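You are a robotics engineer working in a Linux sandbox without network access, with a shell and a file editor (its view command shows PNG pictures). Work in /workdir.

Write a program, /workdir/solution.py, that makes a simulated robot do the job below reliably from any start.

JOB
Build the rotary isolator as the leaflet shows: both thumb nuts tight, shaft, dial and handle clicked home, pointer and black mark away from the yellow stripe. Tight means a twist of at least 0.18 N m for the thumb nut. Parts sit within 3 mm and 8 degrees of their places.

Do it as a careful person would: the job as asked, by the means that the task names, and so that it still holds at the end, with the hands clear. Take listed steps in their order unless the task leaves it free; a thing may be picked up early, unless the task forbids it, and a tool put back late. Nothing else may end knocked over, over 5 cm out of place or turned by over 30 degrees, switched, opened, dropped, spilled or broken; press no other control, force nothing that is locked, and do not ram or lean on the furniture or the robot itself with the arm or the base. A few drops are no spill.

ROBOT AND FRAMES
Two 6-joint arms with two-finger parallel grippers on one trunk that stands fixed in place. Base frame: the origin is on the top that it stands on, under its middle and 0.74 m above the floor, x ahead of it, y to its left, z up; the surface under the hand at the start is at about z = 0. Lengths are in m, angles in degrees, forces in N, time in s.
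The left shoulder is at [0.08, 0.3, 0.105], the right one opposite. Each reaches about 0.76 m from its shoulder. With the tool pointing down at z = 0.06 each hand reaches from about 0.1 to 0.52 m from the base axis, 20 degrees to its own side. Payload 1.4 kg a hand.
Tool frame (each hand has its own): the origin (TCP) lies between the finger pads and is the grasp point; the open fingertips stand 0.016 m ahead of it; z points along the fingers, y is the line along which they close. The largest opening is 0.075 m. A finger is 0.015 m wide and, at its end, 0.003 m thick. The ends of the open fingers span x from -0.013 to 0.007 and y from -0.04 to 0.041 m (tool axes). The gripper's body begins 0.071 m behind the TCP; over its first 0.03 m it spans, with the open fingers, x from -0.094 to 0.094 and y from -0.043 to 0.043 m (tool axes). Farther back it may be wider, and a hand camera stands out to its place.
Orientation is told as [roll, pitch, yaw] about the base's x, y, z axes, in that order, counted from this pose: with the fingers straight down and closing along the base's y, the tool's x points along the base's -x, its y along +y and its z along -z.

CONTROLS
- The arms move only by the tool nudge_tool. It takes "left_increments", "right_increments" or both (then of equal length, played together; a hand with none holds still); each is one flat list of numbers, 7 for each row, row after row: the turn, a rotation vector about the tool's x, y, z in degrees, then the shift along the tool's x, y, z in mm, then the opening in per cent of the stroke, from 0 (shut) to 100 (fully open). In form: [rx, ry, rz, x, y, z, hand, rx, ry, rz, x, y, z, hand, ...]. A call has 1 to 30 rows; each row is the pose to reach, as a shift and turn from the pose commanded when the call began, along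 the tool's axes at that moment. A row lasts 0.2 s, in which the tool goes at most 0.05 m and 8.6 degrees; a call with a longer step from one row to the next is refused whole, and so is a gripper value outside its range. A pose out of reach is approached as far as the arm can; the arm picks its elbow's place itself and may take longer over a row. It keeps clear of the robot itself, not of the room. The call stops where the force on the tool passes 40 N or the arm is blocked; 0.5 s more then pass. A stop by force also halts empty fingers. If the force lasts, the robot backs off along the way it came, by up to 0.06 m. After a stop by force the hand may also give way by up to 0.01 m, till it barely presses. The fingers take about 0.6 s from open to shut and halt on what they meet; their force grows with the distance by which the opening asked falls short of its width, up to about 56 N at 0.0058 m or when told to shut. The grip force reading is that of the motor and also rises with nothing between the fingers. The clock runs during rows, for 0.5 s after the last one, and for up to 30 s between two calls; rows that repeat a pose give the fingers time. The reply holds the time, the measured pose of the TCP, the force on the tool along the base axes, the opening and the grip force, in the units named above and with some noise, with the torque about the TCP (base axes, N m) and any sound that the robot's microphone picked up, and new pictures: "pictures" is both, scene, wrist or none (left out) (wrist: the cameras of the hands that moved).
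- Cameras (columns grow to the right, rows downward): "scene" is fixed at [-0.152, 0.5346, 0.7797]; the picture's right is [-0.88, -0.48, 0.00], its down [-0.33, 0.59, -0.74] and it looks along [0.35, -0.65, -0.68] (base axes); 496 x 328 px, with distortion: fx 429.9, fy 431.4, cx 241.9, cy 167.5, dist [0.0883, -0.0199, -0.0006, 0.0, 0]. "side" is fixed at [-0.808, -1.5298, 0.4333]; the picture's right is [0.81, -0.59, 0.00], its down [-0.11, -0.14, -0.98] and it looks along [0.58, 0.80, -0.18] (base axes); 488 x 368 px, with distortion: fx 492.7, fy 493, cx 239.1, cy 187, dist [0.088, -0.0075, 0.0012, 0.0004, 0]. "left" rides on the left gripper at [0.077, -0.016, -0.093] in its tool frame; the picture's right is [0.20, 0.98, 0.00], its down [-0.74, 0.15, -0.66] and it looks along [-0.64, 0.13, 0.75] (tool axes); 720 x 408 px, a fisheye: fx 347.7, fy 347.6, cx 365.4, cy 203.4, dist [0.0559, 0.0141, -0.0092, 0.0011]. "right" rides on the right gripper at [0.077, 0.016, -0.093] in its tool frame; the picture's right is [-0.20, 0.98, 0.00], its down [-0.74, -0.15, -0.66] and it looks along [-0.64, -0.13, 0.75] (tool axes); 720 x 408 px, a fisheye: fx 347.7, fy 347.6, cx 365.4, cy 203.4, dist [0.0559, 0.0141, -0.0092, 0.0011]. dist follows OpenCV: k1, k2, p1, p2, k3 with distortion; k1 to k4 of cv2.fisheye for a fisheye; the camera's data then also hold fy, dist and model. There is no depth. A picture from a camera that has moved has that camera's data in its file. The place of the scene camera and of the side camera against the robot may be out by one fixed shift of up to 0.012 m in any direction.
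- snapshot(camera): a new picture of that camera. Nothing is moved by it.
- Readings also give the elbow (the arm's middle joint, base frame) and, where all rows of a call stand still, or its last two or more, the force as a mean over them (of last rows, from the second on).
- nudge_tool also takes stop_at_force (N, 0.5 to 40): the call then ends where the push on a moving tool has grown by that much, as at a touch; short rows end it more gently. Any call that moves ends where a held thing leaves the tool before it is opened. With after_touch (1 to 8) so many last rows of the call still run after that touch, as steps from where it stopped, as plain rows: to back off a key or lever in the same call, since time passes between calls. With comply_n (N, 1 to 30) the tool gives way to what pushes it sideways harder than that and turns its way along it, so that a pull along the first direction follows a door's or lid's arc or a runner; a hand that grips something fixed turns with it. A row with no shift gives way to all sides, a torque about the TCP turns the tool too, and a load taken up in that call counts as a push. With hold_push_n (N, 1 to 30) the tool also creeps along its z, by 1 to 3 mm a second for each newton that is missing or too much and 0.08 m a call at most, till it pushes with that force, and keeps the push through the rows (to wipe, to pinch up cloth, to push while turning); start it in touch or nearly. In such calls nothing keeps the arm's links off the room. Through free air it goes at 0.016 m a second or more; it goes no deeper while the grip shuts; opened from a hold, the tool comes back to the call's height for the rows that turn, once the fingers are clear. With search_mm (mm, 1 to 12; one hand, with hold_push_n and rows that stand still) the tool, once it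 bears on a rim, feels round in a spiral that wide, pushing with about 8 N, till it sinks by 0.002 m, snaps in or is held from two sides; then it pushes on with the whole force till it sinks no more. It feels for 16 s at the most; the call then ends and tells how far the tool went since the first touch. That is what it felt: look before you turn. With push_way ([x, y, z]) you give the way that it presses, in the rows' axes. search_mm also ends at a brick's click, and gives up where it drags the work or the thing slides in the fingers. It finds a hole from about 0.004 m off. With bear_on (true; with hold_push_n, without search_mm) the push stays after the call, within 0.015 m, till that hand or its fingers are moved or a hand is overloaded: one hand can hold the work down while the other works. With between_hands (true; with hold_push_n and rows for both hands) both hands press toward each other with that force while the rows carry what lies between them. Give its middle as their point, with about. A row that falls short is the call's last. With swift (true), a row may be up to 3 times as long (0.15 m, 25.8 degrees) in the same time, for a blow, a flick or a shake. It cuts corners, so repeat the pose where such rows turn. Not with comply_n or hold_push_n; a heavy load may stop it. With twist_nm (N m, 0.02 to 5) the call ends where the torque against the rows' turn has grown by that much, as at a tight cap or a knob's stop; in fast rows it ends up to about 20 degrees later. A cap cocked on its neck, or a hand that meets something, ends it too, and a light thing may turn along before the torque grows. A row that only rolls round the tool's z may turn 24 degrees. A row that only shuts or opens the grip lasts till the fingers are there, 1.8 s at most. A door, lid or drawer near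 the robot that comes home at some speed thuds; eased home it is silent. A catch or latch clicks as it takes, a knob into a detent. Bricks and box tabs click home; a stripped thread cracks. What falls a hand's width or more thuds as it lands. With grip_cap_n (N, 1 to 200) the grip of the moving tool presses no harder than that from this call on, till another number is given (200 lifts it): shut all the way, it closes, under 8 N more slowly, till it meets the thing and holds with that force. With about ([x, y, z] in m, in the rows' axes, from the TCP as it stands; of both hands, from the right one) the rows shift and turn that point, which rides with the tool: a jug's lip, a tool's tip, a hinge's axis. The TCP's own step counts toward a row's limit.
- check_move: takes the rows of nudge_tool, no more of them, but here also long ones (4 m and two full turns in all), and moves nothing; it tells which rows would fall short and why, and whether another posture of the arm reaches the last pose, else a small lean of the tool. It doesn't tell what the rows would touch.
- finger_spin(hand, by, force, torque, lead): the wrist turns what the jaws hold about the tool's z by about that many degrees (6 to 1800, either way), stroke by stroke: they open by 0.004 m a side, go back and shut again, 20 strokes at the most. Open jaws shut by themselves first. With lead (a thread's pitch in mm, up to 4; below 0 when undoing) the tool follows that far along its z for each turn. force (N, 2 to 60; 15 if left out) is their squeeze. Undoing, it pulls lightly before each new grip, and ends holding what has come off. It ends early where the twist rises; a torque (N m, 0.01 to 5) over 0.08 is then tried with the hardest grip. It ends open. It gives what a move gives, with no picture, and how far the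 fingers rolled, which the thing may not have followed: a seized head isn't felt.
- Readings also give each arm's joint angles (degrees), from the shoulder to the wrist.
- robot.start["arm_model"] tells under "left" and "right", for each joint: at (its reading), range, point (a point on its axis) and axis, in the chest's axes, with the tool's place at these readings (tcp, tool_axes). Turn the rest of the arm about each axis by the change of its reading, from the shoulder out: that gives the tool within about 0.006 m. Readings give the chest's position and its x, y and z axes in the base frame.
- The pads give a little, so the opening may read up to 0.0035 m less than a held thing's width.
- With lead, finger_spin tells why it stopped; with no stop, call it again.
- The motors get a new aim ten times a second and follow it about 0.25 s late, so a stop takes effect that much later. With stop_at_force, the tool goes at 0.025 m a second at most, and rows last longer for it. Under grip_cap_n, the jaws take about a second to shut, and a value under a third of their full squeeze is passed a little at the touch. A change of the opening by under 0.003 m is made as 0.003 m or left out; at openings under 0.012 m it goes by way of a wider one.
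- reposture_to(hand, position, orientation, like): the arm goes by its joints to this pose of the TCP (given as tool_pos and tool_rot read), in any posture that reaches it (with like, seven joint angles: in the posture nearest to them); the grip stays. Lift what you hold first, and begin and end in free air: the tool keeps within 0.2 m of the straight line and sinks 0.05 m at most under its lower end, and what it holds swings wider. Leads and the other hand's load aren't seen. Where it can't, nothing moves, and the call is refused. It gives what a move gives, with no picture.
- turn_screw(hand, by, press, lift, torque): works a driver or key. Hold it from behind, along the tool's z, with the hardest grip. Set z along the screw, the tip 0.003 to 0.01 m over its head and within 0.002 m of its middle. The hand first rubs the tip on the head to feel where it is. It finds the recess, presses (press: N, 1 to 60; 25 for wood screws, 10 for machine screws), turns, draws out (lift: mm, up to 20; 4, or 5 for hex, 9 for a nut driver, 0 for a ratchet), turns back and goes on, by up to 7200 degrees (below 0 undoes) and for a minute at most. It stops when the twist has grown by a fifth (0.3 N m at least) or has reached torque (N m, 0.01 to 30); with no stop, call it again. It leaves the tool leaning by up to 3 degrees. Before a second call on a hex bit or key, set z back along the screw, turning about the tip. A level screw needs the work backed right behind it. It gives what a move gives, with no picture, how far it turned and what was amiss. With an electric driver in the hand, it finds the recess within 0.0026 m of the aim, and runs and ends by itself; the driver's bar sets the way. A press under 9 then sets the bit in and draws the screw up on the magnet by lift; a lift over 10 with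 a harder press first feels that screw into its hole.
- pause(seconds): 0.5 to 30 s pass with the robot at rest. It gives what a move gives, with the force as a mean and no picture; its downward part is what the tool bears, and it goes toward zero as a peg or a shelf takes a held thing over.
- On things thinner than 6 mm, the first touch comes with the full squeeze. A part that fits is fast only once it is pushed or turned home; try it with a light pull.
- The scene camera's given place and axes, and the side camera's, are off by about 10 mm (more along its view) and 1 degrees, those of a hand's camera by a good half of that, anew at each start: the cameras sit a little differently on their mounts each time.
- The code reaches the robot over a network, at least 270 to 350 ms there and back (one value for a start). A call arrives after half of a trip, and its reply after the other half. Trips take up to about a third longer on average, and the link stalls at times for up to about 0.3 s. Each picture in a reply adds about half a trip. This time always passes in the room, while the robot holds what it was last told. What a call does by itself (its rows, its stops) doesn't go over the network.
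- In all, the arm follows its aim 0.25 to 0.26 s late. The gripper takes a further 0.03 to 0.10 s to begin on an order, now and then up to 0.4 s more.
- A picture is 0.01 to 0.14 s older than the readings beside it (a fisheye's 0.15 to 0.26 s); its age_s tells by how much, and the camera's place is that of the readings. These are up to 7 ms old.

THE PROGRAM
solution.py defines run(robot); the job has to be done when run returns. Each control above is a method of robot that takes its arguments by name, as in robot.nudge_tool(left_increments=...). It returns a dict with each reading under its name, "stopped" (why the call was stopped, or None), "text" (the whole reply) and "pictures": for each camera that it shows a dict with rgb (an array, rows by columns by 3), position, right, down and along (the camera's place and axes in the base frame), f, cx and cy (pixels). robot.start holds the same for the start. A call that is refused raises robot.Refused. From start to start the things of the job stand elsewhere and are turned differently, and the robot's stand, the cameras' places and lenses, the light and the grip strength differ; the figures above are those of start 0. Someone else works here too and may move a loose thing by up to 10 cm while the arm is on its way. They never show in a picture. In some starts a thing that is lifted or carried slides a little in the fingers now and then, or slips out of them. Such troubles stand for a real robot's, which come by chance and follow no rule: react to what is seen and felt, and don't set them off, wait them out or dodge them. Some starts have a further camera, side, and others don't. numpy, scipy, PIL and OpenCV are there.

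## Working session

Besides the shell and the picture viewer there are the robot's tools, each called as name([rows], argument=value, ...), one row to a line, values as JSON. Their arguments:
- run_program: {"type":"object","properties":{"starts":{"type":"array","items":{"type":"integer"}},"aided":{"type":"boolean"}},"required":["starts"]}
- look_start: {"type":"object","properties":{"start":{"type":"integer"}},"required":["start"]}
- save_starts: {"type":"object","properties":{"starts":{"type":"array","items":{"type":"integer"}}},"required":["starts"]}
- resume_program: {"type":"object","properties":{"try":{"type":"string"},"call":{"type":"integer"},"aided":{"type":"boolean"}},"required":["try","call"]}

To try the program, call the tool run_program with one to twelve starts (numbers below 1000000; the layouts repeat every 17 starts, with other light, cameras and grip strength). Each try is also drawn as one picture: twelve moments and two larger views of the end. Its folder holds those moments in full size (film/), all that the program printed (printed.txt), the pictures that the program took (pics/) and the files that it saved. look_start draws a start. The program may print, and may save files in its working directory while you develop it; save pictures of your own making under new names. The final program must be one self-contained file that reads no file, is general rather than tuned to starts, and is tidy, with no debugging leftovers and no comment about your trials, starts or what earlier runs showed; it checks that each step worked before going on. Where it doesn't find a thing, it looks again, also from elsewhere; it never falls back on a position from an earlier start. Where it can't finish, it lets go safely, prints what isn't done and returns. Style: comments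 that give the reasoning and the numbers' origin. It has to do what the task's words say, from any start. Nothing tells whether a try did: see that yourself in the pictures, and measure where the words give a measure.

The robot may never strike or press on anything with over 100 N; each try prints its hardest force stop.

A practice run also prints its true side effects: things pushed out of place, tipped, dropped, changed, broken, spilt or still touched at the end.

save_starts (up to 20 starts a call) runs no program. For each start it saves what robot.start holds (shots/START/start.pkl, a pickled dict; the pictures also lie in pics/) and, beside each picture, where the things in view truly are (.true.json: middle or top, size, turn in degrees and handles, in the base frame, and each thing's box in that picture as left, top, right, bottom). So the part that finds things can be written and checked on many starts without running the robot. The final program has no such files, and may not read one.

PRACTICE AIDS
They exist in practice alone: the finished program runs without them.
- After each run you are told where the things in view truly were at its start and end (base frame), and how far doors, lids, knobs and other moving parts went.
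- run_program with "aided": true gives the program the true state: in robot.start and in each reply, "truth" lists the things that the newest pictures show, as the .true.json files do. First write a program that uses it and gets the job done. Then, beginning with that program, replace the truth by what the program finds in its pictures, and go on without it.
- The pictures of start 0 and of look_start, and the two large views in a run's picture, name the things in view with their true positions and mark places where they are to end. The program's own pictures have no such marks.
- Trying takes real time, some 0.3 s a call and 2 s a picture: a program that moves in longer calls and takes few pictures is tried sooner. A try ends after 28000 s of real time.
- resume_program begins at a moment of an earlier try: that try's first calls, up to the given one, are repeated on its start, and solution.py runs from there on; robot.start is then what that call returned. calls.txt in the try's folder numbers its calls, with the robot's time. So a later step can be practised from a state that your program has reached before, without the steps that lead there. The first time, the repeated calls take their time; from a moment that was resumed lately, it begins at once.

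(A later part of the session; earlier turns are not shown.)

```bash
cd /workdir/dev; cat src/f_moves.py
```

```text
# --------------------------------------------------------------------------- moving about

SPOTS = CHART[::12, ::12].reshape(-1, 3)
# The robot won't move nearer to itself than some balls and rods allow; these were fitted, within
# 4 mm, to what check_move passes.  A ball is x, y, z, radius; a finger's y counts from its pad.
LINK_RADIUS = 54.0
CAMERA_BALL = np.array([77.0, 16, -93, 22])
HAND_BALLS = np.array([[-11.0, 0, -80, 43], [-67, 0, -83, 44]])
FINGER_BALLS = np.array([[-5.0, -2, -3, 15], [-10, -4, -57, 32], [-75, 20, -62, 11]])
POLE_RODS = (((32, 0, 0), (-123, 0, 450), 22), ((6, 0, 0), (6, 0, 35), 49))


class Trouble(Exception):
    """A step did not work; the state of things has been noted, so it can be tried anew."""


class NoWay(Trouble):
    """No route was found; nothing has moved."""


class Lost(Exception):
    """Something that the job needs was searched for in vain."""


class Mover(World):
    """Plans and makes moves that keep clear of everything known."""

    def __init__(self, robot):
        super().__init__(robot)
        self.robot, self.random = robot, np.random.default_rng(0)
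        # Postures with the hand up and its camera looking down, to choose views and detours from.
        low, high = np.array([[-125, -50, 40, -20, 30, -115], [125, 60, 150, 85, 150, 115]]) * DEG
        for arm in self.arms:
            q = self.random.uniform(low, high, (100000, 6))
            tool = in_lots(arm.tool_at, q, 5000)
            camera = tool @ arm.mount
            arm.park = arm.home
            arm.postures = q[(camera[:, 2, 2] < -0.72) & (camera[:, 2, 3] < 370) & (tool[:, 2, 3] > 110)]
        for arm in self.arms:
            self.glimpse(arm, self.take_in(arm, robot.start["pictures"][arm.side]))

    def other(self, arm):
        return self.arms[arm is self.arms[0]]

    @staticmethod
    def links(pivots):
        """Points along upper arm, forearm and wrist."""
        share = np.array([0.25, 0.5, 0.75, 1.0])[:, None]
        return np.concatenate([pivots[..., i, None, :] * (1 - share) + pivots[..., i + 1, None, :] * share
                               for i in range(1, 5)], -2)

    @staticmethod
    def hand_gap(in_hand, shape, opening):
        """Gap between the gripper and a shape at each of these poses in the tool's frame."""
        gap = np.full(len(in_hand), FAR)
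        near = hand_distance(place(in_hand, shape.middle[None])[:, 0], opening) < shape.radius + FAR
        if near.any():
            tips = hand_points(opening)
            tips = tips[tips[:, 2] > -12]
            gap[near] = np.minimum(hand_distance(place(in_hand[near], shape.hull_points), opening).min(1),
                                   shape.distance(place(invert(in_hand[near]), tips)).min(1))
        return np.minimum(gap, FAR)

    def own_gap(self, arm, q, opening):
        """Gap of an arm to the pole, the arms' feet and its own shoulder and upper arm: as the
        robot's own check sees it, which goes by the readings, and as it truly is."""
        tool, pivots, _ = arm.chain(q)
        finger = FINGER_BALLS + [0, opening / 2, 0, 0]
        camera = CAMERA_BALL * [1, -np.sign(arm.shoulder[1]), 1, 1]
        balls = np.vstack([camera, HAND_BALLS, finger, finger * [1, -1, 1, 1]])
        middles, ahead = place(tool, balls[:, :3]), (pivots[:, 1] - pivots[:, 0]) * [1, 1, 0]
        motor = arm.shoulder + 44 * ahead / norm(ahead)[:, None] + 97 * UP
        gaps = [norm(middles - motor[:, None]) - 25, rod_distance(middles, pivots[:, 1], pivots[:, 2]) - 42]
        gaps += [norm(np.maximum(np.abs(middles - a.shoulder) - [7, 72, 46], 0)) - 33 for a in self.arms]
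        gaps = [gap - balls[:, 3] for gap in gaps]
        points = np.concatenate([middles, self.links(pivots)], 1)
        radii = np.r_[balls[:, 3], np.full(points.shape[1] - len(balls), LINK_RADIUS)]
        gaps += [rod_distance(points, np.array(a), np.array(b)) - radius - radii for a, b, radius in POLE_RODS]
        gripper, true = hand_points(opening), arm.tool_at(q)
        gaps += [FIXTURES.distance(place(true, gripper[gripper[:, 0] < 10][::3])) - 3,
                 FIXTURES.distance(place(true, arm.mount[None, :3, 3])) - 18]
        return np.concatenate(gaps, 1).min(1)

    def room_gap(self, arm, q, opening, load=None, parked=False, leeway=0.0):
        """Gap of the arm to the robot, and to the leaflet and the fences less 10 mm for what the
        chart may be off, plus any leeway.  The other arm counts as it stands, or as parked."""
        def links(arm, q):
            return self.links(place(arm.foot, arm.chain(arm.true_joints(q))[1]))

        tools, gaps = arm.tool_at(q), [self.own_gap(arm, q, opening)]
        hand, limbs = place(tools, hand_points(opening)[::3]), links(arm, q)
        if load is not None:
            part = place(tools @ load[1], load[0].hull_points[::6])
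            gaps.append(FIXTURES.distance(part + 2 * UP).min(1))
            hand = np.concatenate([hand, part], 1)
        other = self.other(arm)
        stands = other.park if parked else other.q
        theirs = cKDTree(np.vstack([links(other, stands), place(other.tool_at(stands), hand_points(STROKE)[::3])]))
        gaps += [theirs.query(hand[:, ::4])[0].min(1) - LINK_RADIUS - 10,
                 theirs.query(limbs)[0].min(1) - 2 * LINK_RADIUS - 10]
        for points, radius in ((hand, 10 - leeway), (limbs, LINK_RADIUS + 10 - leeway)):
            gaps.append(-(points[..., :2] @ self.fences[:, :2].T + self.fences[:, 2]).max((1, 2)) - radius)
            if self.leaflet is not None:
                # An arm whose camera has not yet seen known things may be 30 mm off the chart.
                doubt = 30 / (1 + arm.sure_looks)
                gaps.append(LEAFLET.distance(place(invert(self.leaflet), points)).min(1) - radius - doubt)
        if not self.surveyed:
            # Until the table is known, stay over the height of any part and near the shoulder.
            gaps += [hand[..., 2].min(1) - 115, 370 - norm(hand[..., :2] - arm.shoulder[:2]).max(1)]
        return np.min(gaps, axis=0)

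    def things_gap(self, tools, opening, ignore=(), load=None):
        """Gap of the gripper, and of its load (shape, pose in hand), to the things."""
        gap = np.full(len(tools), FAR)
        for thing in self.found():
            if thing not in ignore and not isinstance(thing.parent, Arm):
                at = thing.world
                gap = np.minimum(gap, self.hand_gap(invert(tools) @ at, thing.shape, opening))
                if load is not None:
                    gap = np.minimum(gap, self.part_gap(invert(at) @ tools @ load[1], load[0], thing.shape))
        return gap

    def gap(self, arm, q):
        """Gap of the arm as it is, with what it holds, to everything."""
        if len(q) > LOT:
            return in_lots(lambda some: self.gap(arm, some), q)
        load = arm.held and (arm.held.shape, arm.held.pose)
        tools, lowest = arm.tool_at(q), hand_points(arm.opening)
        if load:
            lowest = np.vstack([lowest, place(load[1], load[0].corners)])
        return np.min([self.room_gap(arm, q, arm.opening, load), self.things_gap(tools, arm.opening, (), load),
                       place(tools, lowest)[..., 2].min(1)], axis=0)

    def route(self, arm, goal, margin=14.0, search=0):
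        """Corners of a free way to a posture, or None.  It goes straight in the joints if it
        can, else back along the fingers, across and in, else round by some raised posture; at
        last it is sought at random, for `search` rounds."""
        start, known = arm.q, {}
        ends = np.array([start, goal])
        end_gaps, end_places = self.gap(arm, ends), arm.tool_at(ends)[:, :3, 3]

        def spare(q):
            # Near either end the way may be as narrow as it is there.
            away = norm(arm.tool_at(q)[:, None, :3, 3] - end_places)
            needed = end_gaps - 1.5 + 0.1 * np.maximum(away - 30, 0) + np.clip(-end_gaps, 0, 0.4 * away)
            return self.gap(arm, q) - np.minimum(needed.min(1), margin)

        def free(a, b):
            key = a.tobytes() + b.tobytes()
            if key not in known:
                q = arm.between(a, b, pace=0.4)
                known[key] = all(spare(q[k::3]).min() >= 0 for k in range(min(3, len(q))))
            return known[key]

        def raised_by(q, height):
            goal = shift(z=max(height - 55, 0)) @ arm.tool_at(q) @ shift(z=-min(height, 55))
            return arm.solve(goal, q, turn_weight=20.0)[0] if height else q

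        heights = (0, 25, 55, 90, 130)
        outs, ins = ([raised_by(q, h) for h in heights] for q in ends)
        pairs = sorted(itertools.product(range(len(heights)), repeat=2), key=sum)
        ways = [[outs[i], ins[j]] for i, j in pairs]
        detours = arm.postures[np.argsort(norm(arm.postures - start) + norm(arm.postures - goal))[:300]]
        detours = detours[self.gap(arm, detours) > margin][::3][:25]
        ways += [[outs[i], via, ins[j]] for i, j in ((1, 1), (3, 1), (1, 3), (3, 3), (0, 0)) for via in detours]
        refusals = 0
        for way in itertools.chain(ways, self.grown_ways(arm, ends, spare, free, search)):
            corners = [start] + way + [goal]
            corners = [start] + [b for a, b in zip(corners, corners[1:]) if a is not b and norm(a - b) > 0]
            if refusals < 12 and all(free(a, b) for a, b in zip(corners, corners[1:])):
                if self.allowed(arm, corners):
                    return corners
                refusals += 1
        return None

    def grown_ways(self, arm, ends, spare, free, rounds):
        """Grow a tree of short free steps from each end; where they meet, cut the corners."""
        trees = [[ends[0]]], [[ends[1]]]
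        for turn in range(rounds):
            tree, other = trees[turn % 2], trees[1 - turn % 2]
            aim = self.random.choice(arm.postures) if turn % 4 > 1 else other[-1][-1]
            branch = min(tree, key=lambda some: norm(some[-1] - aim))
            tips = np.clip(branch[-1] + self.random.normal(0, 5 * DEG, (40, 6)), arm.low, arm.high)
            room = spare(tips)
            tip = tips[np.argmax(np.where(room < 0, -99, np.minimum(room, 8) / 60 - norm(tips - aim)))]
            if free(branch[-1], tip):
                tree.append(branch + [tip])
                meets = min(other, key=lambda some: norm(some[-1] - tip))
                if free(tip, meets[-1]):
                    way, i = (tree[-1] + meets[::-1])[::1 - 2 * (turn % 2)], 0
                    while i < len(way) - 2:
                        i += 1
                        del way[i:next((j for j in range(len(way) - 1, i, -1) if free(way[i - 1], way[j])), i)]
                    yield way[1:-1]

    def allowed(self, arm, corners):
        """Whether the robot's own check passes the way, with the fingers as they are."""
        q = np.vstack([arm.between(a, b) for a, b in zip(corners, corners[1:])] or corners)
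        rows = arm.rows(arm.chain(q[::-(len(q) // 30 + 1)][::-1])[0])
        try:
            reply = self.robot.check_move(**{f"{arm.side}_increments": rows.round(3).ravel().tolist()})
        except self.robot.Refused:
            return False
        self.log("check", None, None, reply["text"][:200])
        return "every row is in reach" in reply["text"]

    def follow_route(self, arm, corners, look=False, **options):
        """Go along the corners, resting a row at each so that the lagging arm does not cut it.
        A part is carried at half the pace."""
        legs = [arm.between(a, b, 0.5 if arm.held else 1.0) for a, b in zip(corners, corners[1:])] or [corners[0][None]]
        path = np.vstack([np.vstack([leg, leg[-1:]]) for leg in legs])
        return self.step(arm, path, look=look, **options)

    def step(self, arm, path, look=False, still=0, **options):
        """Run a path, with a picture at its end if asked; that has to wait for the arm to rest."""
        if not arm.play(path, max(still, 2 * look), look, **options):
            raise Trouble(f"the {arm.side} arm was stopped: {arm.reply['stopped']}")
        if "out of reach" in arm.reply["text"] and norm((arm.read - arm.chain(path[-1])[0])[:3, 3]) > 5:
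            raise Trouble(f"the {arm.side} arm falls short of its aim")
        if look:
            return self.take_in(arm, arm.reply["pictures"][arm.side])

    def look(self, arm):
        return self.step(arm, arm.q[None], look=True)

    def rest(self, arm):
        """Park an arm out of the other's way."""
        if norm(arm.q - arm.park) > 3 * DEG:
            corners = self.route(arm, arm.park, search=100)
            if corners:
                self.follow_route(arm, corners)

    def choose_park(self, arm):
        """A raised posture on the arm's own side, well clear of everything."""
        choice = np.vstack([arm.home, arm.postures])
        hand = place(arm.tool_at(choice), BODY_POINTS)
        aside = (hand[..., 1] * np.sign(arm.shoulder[1])).min(1) > 210
        choice = choice[aside & (norm(hand[..., :2] - arm.shoulder[:2]).min(1) > 130)]
        arm.park = choice[np.argmax(np.minimum(self.gap(arm, choice), 28) - norm(choice - arm.home))]

    def view(self, arm, spots, worth, farthest=460.0):
        """Take a picture from the posture that shows most of what the spots are worth.
        Returns it and which spots it shows."""
        mask = cv2.dilate(self.finger_mask(arm), np.ones((41, 41)))

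        def sharpness(q):
            cameras = arm.tool_at(q) @ arm.mount
            points = place(invert(cameras), spots)
            pixels, reach = arm.lens.project(points), norm(points)
            shown = arm.lens.shows(pixels, 45) & (reach < farthest) & (cameras[:, 2:3, 3] > 0.62 * reach)
            return (shown & (sample(mask, pixels, cv2.INTER_NEAREST) == 0)) * (1.3 - 0.6 * reach / farthest)

        merit = in_lots(lambda q: sharpness(q) @ worth, arm.postures) * (1 - 0.05 * norm(arm.postures - arm.q))
        # New postures tell more about the arm's errors, and show what was hidden before.
        used = np.array([q for a, q, _ in self.glimpses if a is arm][-8:] + [arm.q])
        merit *= 1 - 0.5 * np.exp(-(norm(arm.postures[:, None] - used).min(1) / 0.6) ** 2)
        order = np.argsort(-merit)
        for group in np.array_split(order, 10):
            group = group[(merit[group] > 0) & (self.gap(arm, arm.postures[group]) > 18)]
            for i in group[:3]:
                corners = self.route(arm, arm.postures[i])
                if corners:
                    return self.follow_route(arm, corners, look=True), sharpness(arm.postures[i:i + 1])[0] > 0
        return None, None

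    def survey(self, wanted, worth, arms, pictures):
        """Look over the table until `wanted()` holds, each time at what is worth most of the
        SPOTS; their worth falls as they are seen."""
        nearer = np.argmin([norm(SPOTS - arm.shoulder) for arm in self.arms], axis=0)
        own = {arm: nearer == i for i, arm in enumerate(self.arms)}
        arm = arms[0]
        for _ in range(pictures):
            if wanted():
                break
            beyond = (SPOTS[:, :2] @ self.fences[:, :2].T + self.fences[:, 2]).max(1) > 100
            arm = max(arms, key=lambda a: (worth * ~beyond)[own[a]].sum() * (2 if a is arm else 1))
            self.rest(self.other(arm))
            keep = worth > 0.01 * worth.max()
            picture, shown = self.view(arm, SPOTS[keep], (worth * np.where(beyond, 0.3, 1))[keep])
            if picture is None:
                worth[own[arm]] *= 0.3
                continue
            worth[np.flatnonzero(keep)[shown]] *= 0.12
            self.drop_doubtful()
            self.search(arm, picture)
            self.glimpse(arm, picture, anew=not self.surveyed)
        return wanted()

    def within_reach(self):
        """Worth of the SPOTS for a search of the whole table."""
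        reach = np.min([norm(SPOTS - arm.shoulder) for arm in self.arms], axis=0)
        return np.clip((620 - reach) / 150, 0, 1) * np.clip((SPOTS[:, 0] + 80) / 160, 0, 1)

    def leave_leaflet(self, arm):
        """A hand may start under the leaflet's sloping board.  It then first draws out along the
        board without turning, as any other move could catch it.  It veers a little to the front,
        for a wall may stand behind."""
        if self.leaflet is None:
            return
        way = self.leaflet[:3, :3] @ [np.sign((invert(self.leaflet) @ arm.tool)[0, 3]), -0.3, 0]
        tools = pose(at=np.outer(np.arange(0, 150, 10), way)) @ arm.tool
        gaps = LEAFLET.distance(place(invert(self.leaflet) @ tools, hand_points(arm.opening))).min(1)
        self.log("leave", None, None, gaps)
        for tool in tools[np.argmax(gaps >= min(70, gaps.max())):0:-1] if gaps[0] < 45 else []:
            path = arm.line(tool, 10.0)
            if path is not None and self.own_gap(arm, path, arm.opening).min() > 15:
                arm.play(path, still=1)
                break

    def tie_in(self, arm):
        """Have an arm look at what the other has found.  Until it has, the two may be 7 degrees
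        at odds, and what it finds would be charted centimetres off."""
        self.rest(self.other(arm))
        for _ in range(8):
            known = self.found()
            if arm.sure_looks >= 4 or not known:
                return
            worth = np.array([t.shape.radius * min(t.seen, 2) for t in known])
            picture, _ = self.view(arm, np.array([t.middle for t in known]), worth)
            if picture is None:
                return
            self.glimpse(arm, picture)

    def explore(self):
        """Find the leaflet and the parts.  One arm goes first: the other stays where it is until
        the leaflet, which may stand right beside it, is on the chart."""
        worth, self.arms[1].park = self.within_reach(), self.arms[1].q
        for pictures in (6, 2, 2):
            self.survey(lambda: False, worth, self.arms[:1], pictures)
            self.find_leaflet()
            if self.leaflet is not None:
                break
        self.leave_leaflet(self.arms[1])
        self.arms[1].park = self.arms[1].q
        self.tie_in(self.arms[1])
        self.survey(lambda: False, worth, self.arms[::-1], 3)
        self.survey(lambda: not self.missing() and all(t.seen > 1 for t in self.things if t.shape.radius > 40),
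                    worth, self.arms[::-1], 10)
        self.find_leaflet()
        self.surveyed = True
        for arm in self.arms:
            self.choose_park(arm)

    def look_for(self, wanted, around):
        """Search round a place, then everywhere."""
        near = np.exp(-0.5 * (norm(SPOTS - around * [1, 1, 0]) / 80) ** 2)
        return self.survey(wanted, near, self.arms, 4) or self.survey(wanted, self.within_reach(), self.arms, 12)

    def examine(self, thing):
        """A dropped part may lie anyhow, which takes pictures from several sides to tell."""
        near = np.exp(-0.5 * (norm(SPOTS - thing.middle * [1, 1, 0]) / 25) ** 2)
        self.survey(lambda: thing.pose is None or thing.seen > 2, near, self.arms, 5)
        if thing.pose is None:
            raise Trouble(f"the {thing.kind} is not where it seemed to be")

    def insist_on(self, kind, wanted):
        """Search for something that the job can't go on without; the views differ each time."""
        for _ in range(3):
            if wanted() or self.look_for(wanted, next(t.last for t in self.missing() if t.kind == kind)):
                return
        raise Lost(f"the {kind} is nowhere to be seen")

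    def drop_doubtful(self, misses=2):
        """A loose thing that pictures fail to show where it should be is missing again."""
        for thing in self.found():
            if thing.parent is None and thing.misses >= min(misses, thing.seen):
                thing.last, thing.pose = thing.pose[:3, 3], None
```

```bash
cd /workdir/dev; cat src/g_hands.py
```

```text
# --------------------------------------------------------------------------- picking and placing

PAD_POINTS = np.array([(x, 0, z) for x in np.linspace(-7, 6.5, 10) for z in np.linspace(-8, TIP_Z + 0.5, 25)])
SPARE = 16.0                                    # how much wider than a part the fingers come down
LET_GO = 4.5                                    # and how much wider they leave it


class Grip:
    """A way to hold a part: `held` is the tool's pose in the part's frame.  The camera's side of
    the hand faces `heading`, and the hand leans to that side by `lean`.  The pads cover the part
    from height `low` to `high`, with the middle of what they cover at `x`.  The hand comes to
    the pose `tool`; if that is `askew`, `aside` or `rolled`, the closing fingers set the part right.
    A part is set down from this grip as it `lands` against its upright pose."""

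    def __init__(self, x, heading, lean, width, low, high, cost, askew=0, aside=0, rolled=0):
        turned = pose((np.pi, 0, 0)) @ pose((0, -lean * DEG, 0))
        pad = place(turned, PAD_POINTS)
        lift = low - pad[:, 2].min()
        middle = pad[pad[:, 2] + lift < high, 0].mean()
        self.held = shift(x, yaw=heading * DEG) @ shift(-middle, 0, lift) @ turned
        self.tool = (shift(x, 0, low, (heading + askew) * DEG) @ pose((rolled * DEG, 0, 0))
                     @ shift(-middle, aside, lift - low) @ turned)
        self.width, self.low, self.rough = width, low, bool(askew or aside or rolled)
        self.opening, self.lands = min(width + SPARE, STROKE), pose()
        self.cost = cost + abs(lean) / 25 + abs(askew) / 20 + abs(aside) / 4 + abs(rolled) / 8
        self.key = (x, heading, lean, askew, aside, rolled)

    def narrow(self, shape):
        """Take the least opening that passes the part by 3.2 mm, with the lower fingertip at least
        2 mm over the table.  Returns whether there is one that leaves enough of the part to hold."""
        for self.opening in np.arange(STROKE, self.width + 6, -8.0)[::-1]:
            lift = max(2 - place(self.tool, hand_points(self.opening))[:, 2].min(), 0)
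            tool = shift(z=lift) @ self.tool
            if hand_distance(place(invert(tool), shape.hull_points), self.opening).min() > 3.2:
                self.tool = tool
                return lift < 3
        return False


def grips(headings, width, low, high, x=0.0, cost=0.0, leans=(0, 10, 20, 30, 45, -10, -20, -30), ways=((),)):
    return [Grip(x, heading, lean, width, low, high, cost, *way)
            for heading, lean, way in itertools.product(headings, leans, ways)]


# A deck is taken by an end block, since its floor is thin, and best with its length toward the
# camera.  The fingertips stay 3.5 mm or more over whatever the part rests on.  The steep leans
# are for parts that lie very near a shoulder or very far from it.
DECK_GRIPS = [g for s in (1, -1) for g in grips([90 + 90 * s], 56, 5, 16, 37 * s)
              + grips([90 - 90 * s], 56, 5, 16, 37 * s, cost=3)]
GRIPS = {
    "shaft": grips((0, 90, 180, 270), 7.6, 32, 94, leans=(0, 10, 20, 30, -10, -20)),
    "brown deck": DECK_GRIPS, "black deck": DECK_GRIPS, "grey deck": DECK_GRIPS,
    "end plate": grips((0, 180), 56, 3.5, 13) + [g for x in (-15, 15) for g in grips((0, 180), 56, 3.5, 13, x, 1.5)],
    "cam": grips((90, 270), 19, 3.5, 11) + grips((0, 180), 26, 3.5, 11, cost=0.5),
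    "bridge": grips((90, 270), 36, 4.1, 9) + grips((90, 270), 36, 4.1, 9, leans=(25, 35, 40))
    + grips((0, 180), 9, 4.1, 9),
    "nut": grips(range(0, 360, 30), 25.2, 3.8, 13, leans=(0, 15, 30, 45, -15, -30)),
    "dial": grips((0, 90, 180, 270), 56, 15.5, 24),
    "handle": grips((90, 270), 12, 15, 29) + grips((45, 90, 135, 225, 270, 315), 38, 3.5, 12, cost=2)
    + grips((0, 180), 38, 3.5, 12, cost=1),
}


@functools.cache
def rough_grips(kind):
    """Further grips that do for bringing a part out of a corner."""
    def ways(headings, width, low, high, xs=(0,), askew=(0,), aside=(0,), rolled=(0,)):
        more = list(itertools.product(askew, aside, rolled))
        return [g for x in xs for g in grips(headings, width, low, high, x, 2, (-35, -25, -12, 0, 25, 42), more)]

    if kind == "shaft":
        found = ways((0, 90, 180, 270), 7.6, 32, 94, askew=(-30, -15, 15, 30))
    elif kind == "cam":
        widths = {h: np.hypot(26 * np.cos(h * DEG), 19 * np.sin(h * DEG)) for h in range(0, 360, 20)}
        found = [g for h, width in widths.items() for g in ways([h], width, 3.5, 11, aside=(-14, 0, 14))]
    elif kind == "bridge":
        found = (ways((0, 180), 9, 3.3, 9, (-13, 0, 13), range(-60, 61, 15), rolled=(-15, 0, 15))
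                 + ways((90, 270), 36, 3.6, 9))
    elif kind == "nut":
        found = ways(range(0, 360, 15), 25.2, 3.8, 13, aside=(-14, 0, 14))
    elif kind == "handle":
        found = (ways(range(0, 360, 20), 38, 3.5, 12, aside=(-11, 0, 11))
                 + ways((90, 270), 12, 15, 29, askew=range(-45, 46, 15), rolled=(-15, 0, 15)))
    elif kind == "dial":
        found = ways((0, 90, 180, 270), 56, 14, 24, (-15, 0, 15), (-15, 0, 15))
    elif kind == "end plate":
        # The higher grips keep the fingertips over the base's plate, should a part lie beside it.
        found = ways((0, 180), 56, 3.5, 5, (-39, 39), (-15, 0, 15)) + ways((0, 180), 56, 9.2, 13, (-15, 0, 15))
    else:
        found = [g for low in (5, 9.5) for g in ways((0, 180), 56, low, 16, (-39, 39), (-15, 0, 15))]
    return [g for g in found if g.narrow(SHAPES[kind])]


def righting_grips(bridge):
    """Grips on the ends of a bridge that has rolled over or lies wrongly in its slot.  It is set
    down with at most 28 degrees of its roll left, from which it falls upright; or else as it is."""
    found = []
    for left, cost in ((np.clip(bridge.roll, -28 * DEG, 28 * DEG), 0), (bridge.roll, 6)):
        for grip in (copy.copy(g) for g in GRIPS["bridge"] if g.width > BRIDGE_SIDE):
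            grip.tool = grip.held = invert(rolled(bridge.roll)) @ grip.tool
            grip.lands, grip.cost = rolled(left), grip.cost + cost
            grip.opening = grip.width + 7 if bridge.parent else grip.opening
            found.append(grip)
    return found


# Grips across a part that lies on its side with its top toward +x, near its centre of mass:
# width, lowest and highest of the pads, and places along it.
ACROSS = {"shaft": (7.6, 2.5, 11, (-14, 6, 23)), "nut": (25.2, 6, 18, (1.5,)), "cam": (26, 3.5, 15, (0,))}


def grips_on_fallen(thing, raising):
    """Grips to stand a fallen part up, or else to lay it elsewhere.  For the first the hand leans
    to the part's top, and ends leaning the other way.  It would meet the table before a nut or a
    cam is upright, so these are let go at a slant of 35 degrees, from which they fall upright."""
    way, (width, low, high, places) = thing.pose[:3, 2], ACROSS[thing.kind]
    lands = lying = invert(shift(*thing.middle[:2], yaw=np.arctan2(way[1], way[0]))) @ thing.pose
    ways = list(itertools.product((0, 180), (-35, -25, -12, 0, 12, 25, 35, 45)))
    if raising and thing.kind == "shaft":
        ways, lands = [(0, 25), (0, 35), (0, 45)], pose()
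    elif raising:
        ways, lands = [w for lean in (20, 28, 36) for w in ((0, lean), (180, -lean))], pose((0, -55 * DEG, 0)) @ lying
        lands[:3, 3] = 0, 0, -place(lands, thing.shape.corners)[:, 2].min() + lands[2, 3]
    found = [Grip(x, heading, lean, width, low, high, 0) for x in places for heading, lean in ways]
    for grip in found:
        grip.tool = grip.held = invert(lying) @ grip.tool
        grip.lands, grip.rough, grip.opening = lands, True, width + 12.5
        grip.low = thing.shape.top - 15         # so that the hand comes from 37 mm away
    return found


class Handler(Mover):
    """Takes parts from the table and sets them down."""

    def descents(self, arm, tools, rise, opening, needed, ignore=(), load=None, upright=False, leeway=0.0):
        """Cost of coming from `rise` away onto each of the tool poses, along the fingers or else
        `upright`, with at least the `needed` gap to the things; infinite where that can't be done."""
        cost = np.zeros(len(tools))
        rise, opening = np.broadcast_arrays(rise, opening, cost)[:2]
        if len(tools) > LOT:
            return in_lots(lambda i: self.descents(arm, tools[i], rise[i], opening[i], needed, ignore, load, upright,
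                                                   leeway), np.arange(len(tools)))
        q, back = arm.solve(tools)[0], rise[:, None] * (UP if upright else -tools[:, :3, 2])
        for share in (0, 1, 0.15, 0.4, 0.7):
            for width in np.unique(opening[np.isfinite(cost)]):
                i = np.flatnonzero(np.isfinite(cost) & (opening == width))
                at = pose(at=share * back[i]) @ tools[i]
                there, reached = arm.solve(at, q[i])
                # Leave the joints some play, for a closer look will shift the pose a little.
                play = np.minimum(there - arm.low, arm.high - there).min(1) / DEG
                cost[i[~reached | (play < 1)]] = np.inf
                keep = np.isfinite(cost[i])
                if keep.any():
                    i, at, there, play = i[keep], at[keep], there[keep], play[keep]
                    room = self.room_gap(arm, there, width, load, parked=True, leeway=leeway)
                    near = self.things_gap(at, width, ignore, load) - needed
                    floor = place(at, BODY_POINTS)[..., 2].min(1) - 8
                    worst = np.minimum(np.minimum(room, near), floor)
                    cost[i] += np.where(worst < 0, np.inf, 0.6 / (1 + np.abs(worst) / 2) + 0.6 / play
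                                        + 1 / (1 + (room / 6) ** 2))
        return cost

    @staticmethod
    def rise_for(thing, grip):
        return thing.shape.top - grip.low + 22

    def grip_costs(self, arm, thing, places, choice, leeway=0.0):
        """Cost of each grip (columns) on the thing if it stood at each of the places (rows)."""
        tools = (places[:, None] @ np.array([g.tool for g in choice])).reshape(-1, 4, 4)
        rise, opening, own = np.tile([(self.rise_for(thing, g), g.opening, g.cost) for g in choice], (len(places), 1)).T
        needed = 0.0 if thing.parent is self.base else 3.0
        costs = self.descents(arm, tools, rise, opening, needed, [thing], leeway=leeway) + own
        return costs.reshape(len(places), -1)

    def landing_costs(self, arm, thing, places, grip):
        """Cost of setting the thing down from this grip at each of the places."""
        tools, load = places @ grip.lands @ grip.held, (thing.shape, invert(grip.held))
        return self.descents(arm, tools, self.rise_for(thing, grip), grip.opening, 3.0, [thing], load) + grip.cost

    def best_grips(self, arm, thing, choice, added=0.0, count=1):
        """The cheapest grips on a thing where it lies, each with its cost.  A grip that has
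        failed on this thing costs more, and so do those from the same side."""
        costs = self.grip_costs(arm, thing, thing.world[None], choice, thing.leeway)[0] + added
        costs += [sum(1.5 + 2 * (key == g.key) for side, key in thing.tried if (side, key[1]) == (arm.side, g.key[1]))
                  for g in choice]
        return [(costs[i], choice[i]) for i in np.argsort(costs)[:count] if costs[i] < np.inf]

    def travel(self, arm, goal, **options):
        """Go by a free route to a pose of the tool, and take a picture there."""
        self.rest(self.other(arm))
        q, reached = arm.approach(goal)
        corners = (self.route(arm, q, search=200) or self.route(arm, q, 7.0, 200)) if reached else None
        if corners is None:
            raise NoWay(f"the {arm.side} arm finds no free way")
        return self.follow_route(arm, corners, look=True, **options)

    def slide(self, arm, goal, step=8.0, **options):
        """Go straight to a pose of the tool, by `step` a row."""
        path = arm.line(goal, step)
        if path is None:
            raise Trouble(f"the {arm.side} arm is at the end of its reach")
        return self.step(arm, path, **options)

    def settle(self, arm, goal, points, within, tries=4):
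        """Work off what friction leaves of a move, till these points of the tool's frame are
        sideways within so many millimetres of where they are at the goal."""
        for attempt in range(tries + 1):
            off = norm((place(arm.tool, points) - place(goal, points)) * [1, 1, 0.4]).max()
            self.log("settle", None, None, off, untwist(invert(goal) @ arm.tool) * [1, 1, 1, 57, 57, 57])
            if off < within or attempt == tries or arm.bears:
                return off
            self.step(arm, arm.between(arm.q, arm.eased(arm.solve(goal, arm.q)[0]), pace=0.2), still=1)

    def lose(self, thing):
        """Note that a thing is not where it was thought to be."""
        for arm in self.arms:
            if arm.held is thing:
                arm.held = None
        thing.last, thing.parent, thing.pose = thing.world[:3, 3], None, None

    def confirm(self, arm, picture, thing):
        """Make sure of a loose thing in a picture from just above it."""
        self.refind(arm, picture, thing, (6, 6, 0), (0, 0, 10))
        if thing.kind == "bridge" and self.allow_for_roll(arm, picture, thing):
            raise Trouble("the bridge does not lie as it should")
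        if thing not in self.fits:
            self.lose(thing)
            raise Trouble(f"the {thing.kind} is no longer where it was seen")

    def hover(self, arm, thing, grip):
        """Bring the open fingers over a part and make sure of it, and of the way down to it."""
        if arm.opening > grip.opening + 3:
            self.step(arm, arm.q[None], still=2, opening=grip.opening)
        for _ in range(3):
            aimed = thing.world
            above = aimed @ grip.tool @ shift(z=-self.rise_for(thing, grip))
            self.confirm(arm, self.travel(arm, above, opening=grip.opening), thing)
            if self.grip_costs(arm, thing, thing.world[None], [grip], thing.leeway)[0, 0] == np.inf:
                break
            change = untwist(invert(aimed) @ thing.world)
            if norm(change[:3]) < 8 and norm(change[3:]) < 8 * DEG:
                if self.allowed(arm, [arm.q, arm.solve(thing.world @ grip.tool, arm.q)[0]]):
                    return
                break
        raise Trouble(f"the {thing.kind} can't be taken from this side")

    def pick(self, arm, thing, grip):
        """Take a part, coming and going along the fingers; off the shaft or a stud it goes straight up."""
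        rise, threaded = self.rise_for(thing, grip), thing.parent is self.base and thing.kind != "bridge"
        tips = np.array([[0, s * grip.width / 2, TIP_Z] for s in (1, -1)])

        def goal(back=0.0):
            return thing.world @ grip.tool @ shift(z=-back)

        thing.tried.append((arm.side, grip.key))
        self.hover(arm, thing, grip)
        # Half way down the picture is sharper, and the fingers still stand over the part.
        gently = {"stop_at_force": 16} if thing.leeway else {}
        self.slide(arm, goal(rise - 16), still=1, **gently)
        self.settle(arm, goal(rise - 16), tips, 1.5, tries=1)
        self.confirm(arm, self.look(arm), thing)
        self.slide(arm, goal(1.0), step=6.0, still=1, **gently)
        if self.settle(arm, goal(), tips, 0.7, tries=3) > 2.5:
            raise Trouble(f"the fingers don't get down round the {thing.kind}")
        self.step(arm, arm.q[None], still=5, opening=0.0)
        self.log("shut", None, None, arm.opening, arm.reply[f"{arm.side}_grip_force"])
        if not grip.width - 4.5 < arm.opening < grip.width + 2.5:
            self.step(arm, arm.q[None], still=4, opening=grip.opening)
            self.slide(arm, goal(rise))
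            self.belief.loosen(thing, "pose", np.diag(spreads((4, 4, 0), (0, 0, 8)) ** 2))
            raise Trouble(f"the fingers did not close on the {thing.kind} as they should")
        if thing.parent is None:
            thing.taken_from = thing.world
        # The closing fingers centre the part and turn it square to them.
        off = untwist(invert(arm.tool) @ thing.world @ grip.tool)
        self.put(thing, arm, twist(off * [1, 0, 1, 0, 1, 0]) @ invert(grip.held), (0.7, 0.4, 0.7), (0.7, 1.0, 1.5))
        if grip.rough:
            self.belief.loosen(thing, "pose", np.diag(spreads((3, 3, 1.5), (4, 4, 12)) ** 2))
        arm.held, arm.width, arm.grip, arm.tries, thing.grade = thing, arm.opening, grip, 0, 1.0
        away = (SHAFT_TOP + 12 - thing.world[2, 3]) * UP if threaded else -max(rise - 10, 26) * arm.tool[:3, 2]
        self.slide(arm, pose(at=away) @ arm.tool, step=4.0 if threaded else 8.0, look=True)
        self.check_load(arm)

    def check_load(self, arm, seen=True):
        """Make sure that a part is still in the fingers, and that the last picture showed it."""
        thing = arm.held
        if arm.opening < arm.width - 3:
            self.lose(thing)
            raise Trouble(f"the {thing.kind} slipped out of the fingers")
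        self.log("held", None, None, untwist(thing.pose) * [1, 1, 1, 57.3, 57.3, 57.3])
        if seen and thing not in self.fits:
            raise Trouble(f"the {thing.kind} can't be made out in the fingers")

    def let_go(self, arm, away, parent, at, mm, degrees):
        """Open a little, note where the part stays, and go straight away; returns a picture."""
        thing, arm.held = arm.held, None
        self.put(thing, parent, at, mm, degrees)
        thing.left_at = at
        self.step(arm, arm.q[None], still=3, opening=arm.width + 1.5 + LET_GO)
        return self.slide(arm, pose(at=away) @ arm.tool, look=True)

    def sink(self, arm, goal, step):
        """Lower a part straight to a pose of the tool, or till it bears on something.  Friction
        may leave the arm short with no force on it, and it is then aimed lower; it may also feign
        a touch, so the arm goes on after a stop, and with a higher limit if it got nowhere."""
        path, lower, limit = arm.line(goal, step), 0.0, 14
        if path is None:
            raise Trouble(f"the {arm.side} arm is at the end of its reach")
        while path is not None:
            before = arm.tool[2, 3]
            ran = arm.play(path, still=1, pressing=True, stop_at_force=limit)
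            self.log("sink", None, None, arm.tool[:3, 3] - goal[:3, 3], arm.force, str(arm.reply["stopped"])[:20])
            self.check_load(arm, seen=False)
            lower += 1.5 * ran
            limit += 5 * (not ran and before - arm.tool[2, 3] < 2)
            if arm.bears or arm.tool[2, 3] < goal[2, 3] + 1 or lower > 5 or limit > 25:
                return
            path = arm.solve(shift(z=-lower) @ goal, arm.q)[0][None] if ran else arm.line(goal, step)

    def set_down(self, arm, at):
        """Stand the held part on the table; by touch from higher up, if it can't be made out.
        If no way leads to the place, it goes back where it was taken."""
        thing = arm.held

        def goal(back):
            return at @ invert(thing.pose) @ shift(z=-back)

        try:
            self.travel(arm, goal(45 if thing.misses else 24))
            thing.tried, thing.leeway = [], 0.0
        except NoWay:
            at = thing.taken_from
            self.travel(arm, goal(24))
        self.check_load(arm, seen=False)
        if not thing.misses:
            self.slide(arm, goal(5), step=5.0, still=1)
            self.settle(arm, goal(5), place(thing.pose, thing.shape.corners), 1.5, tries=2)
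        self.sink(arm, goal(-1), 1.5)
        lies = thing.kind in ACROSS and at[2, 2] < 0.5
        stands = shift(*(thing.world - at)[:2, 3]) @ at if lies else shift(*thing.world[:2, 3], yaw=yaw_of(thing.world))
        away = -(thing.shape.top - max(arm.grip.low - 30, 0) + 20) * arm.tool[:3, 2]
        self.confirm(arm, self.let_go(arm, away, None, stands, (2, 2, 0.15), (0.1, 0.1, 3)), thing)

    def free_places(self, thing, count=500):
        """Poses on the bare table before the robot, with room for the fingers round the thing."""
        cells = CHART[self.table]
        reach = np.min([norm(cells - a.shoulder) for a in self.arms], axis=0)
        cells = cells[(reach < 480) & (reach > 170) & (norm(cells) > 160) & (cells[:, 0] > 90)]
        places = pose(np.outer(self.random.uniform(-np.pi, np.pi, count), UP), self.random.choice(cells, count))
        corners = place(places, thing.shape.ring)
        room = np.minimum(FIXTURES.distance(corners + UP).min(1),
                          -(corners[..., :2] @ self.fences[:, :2].T + self.fences[:, 2]).max((1, 2)))
        if self.leaflet is not None:
            room = np.minimum(room, LEAFLET.distance(place(invert(self.leaflet), corners + UP)).min(1))
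        room = np.minimum(room, self.clearance(thing, places))
        return places[room >= min(22, room.max())]

    def move_over(self, thing, taker, wanted, raising=True):
        """Bring a part to a place where the taker gets it by one of the `wanted` grips (with
        their costs), or failing that nearer to the base.  A fallen part is stood up on the way;
        if that can't be done from where it lies, it is first laid where it can."""
        places = self.free_places(thing)
        after = 50 + norm(places[:, :3, 3] - self.base.world[:3, 3]) / 10
        after = np.minimum(after, (self.grip_costs(taker, thing, places, list(wanted)) + list(wanted.values())).min(1))
        after += norm(places[:, :3, 3] - thing.world[:3, 3]) / 400
        places, after = places[np.argsort(after)], np.sort(after)

        def ways_to_take(choice, count):
            return [(cost, arm, g) for arm in self.arms for cost, g in self.best_grips(arm, thing, choice, count=count)]

        fallen = thing.kind in ACROSS and thing.parent is None and thing.toppled
        if isinstance(thing.parent, Arm):
            low = place(invert(thing.pose), PAD_POINTS)[:, 2].min()
            # A part that has swivelled in the fingers may have to be set down on an edge.
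            options = []
            for tip in (0, 8, -8, 16, -16):
                grip = Grip(0, 0, 0, thing.parent.width + 1.5, low, low + 99, 0)
                grip.held = invert(thing.pose)
                grip.lands = thing.parent.grip.lands @ pose(tip * DEG * thing.pose[1, :3])
                grip.lands[2, 3] -= place(grip.lands, thing.shape.corners)[:, 2].min()
                options.append((abs(tip), thing.parent, grip))
        elif thing.kind == "bridge" and (thing.toppled or thing.parent):
            options = ways_to_take(righting_grips(thing), 40)
        elif fallen:
            options = ways_to_take(grips_on_fallen(thing, raising), 40)
        else:
            options = ways_to_take(GRIPS[thing.kind], 5)
            if min((o[0] for o in options), default=np.inf) > 6:
                options += ways_to_take(rough_grips(thing.kind), 5)
        best = (np.inf,)
        for cost, arm, grip in sorted(options, key=lambda o: o[0]):
            if cost + after[0] < best[0]:
                total = cost + after + self.landing_costs(arm, thing, places, grip)
                if total.min() < best[0]:
                    best = total.min(), arm, grip, places[total.argmin()]
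        if best[0] == np.inf and fallen and raising:
            width, low, high, along_it = ACROSS[thing.kind]
            return self.move_over(thing, taker, {Grip(along_it[-1], 0, 35, width, low, high, 0): 0.0}, raising=False)
        if best[0] == np.inf:
            # For a part at the table's edge or at the leaflet, the next tries give up the 10 mm
            # margin, and at last as much again, feeling their way.
            thing.leeway = min(thing.leeway + 10, 20)
            raise Trouble(f"no hand can get at the {thing.kind}")
        _, arm, grip, at = best
        self.log("move", None, None, thing.kind, arm.side, grip.key, best[0], at[:2, 3], yaw_of(at) / DEG)
        if arm.held is not thing:
            self.pick(arm, thing, grip)
        self.set_down(arm, at @ grip.lands)
```

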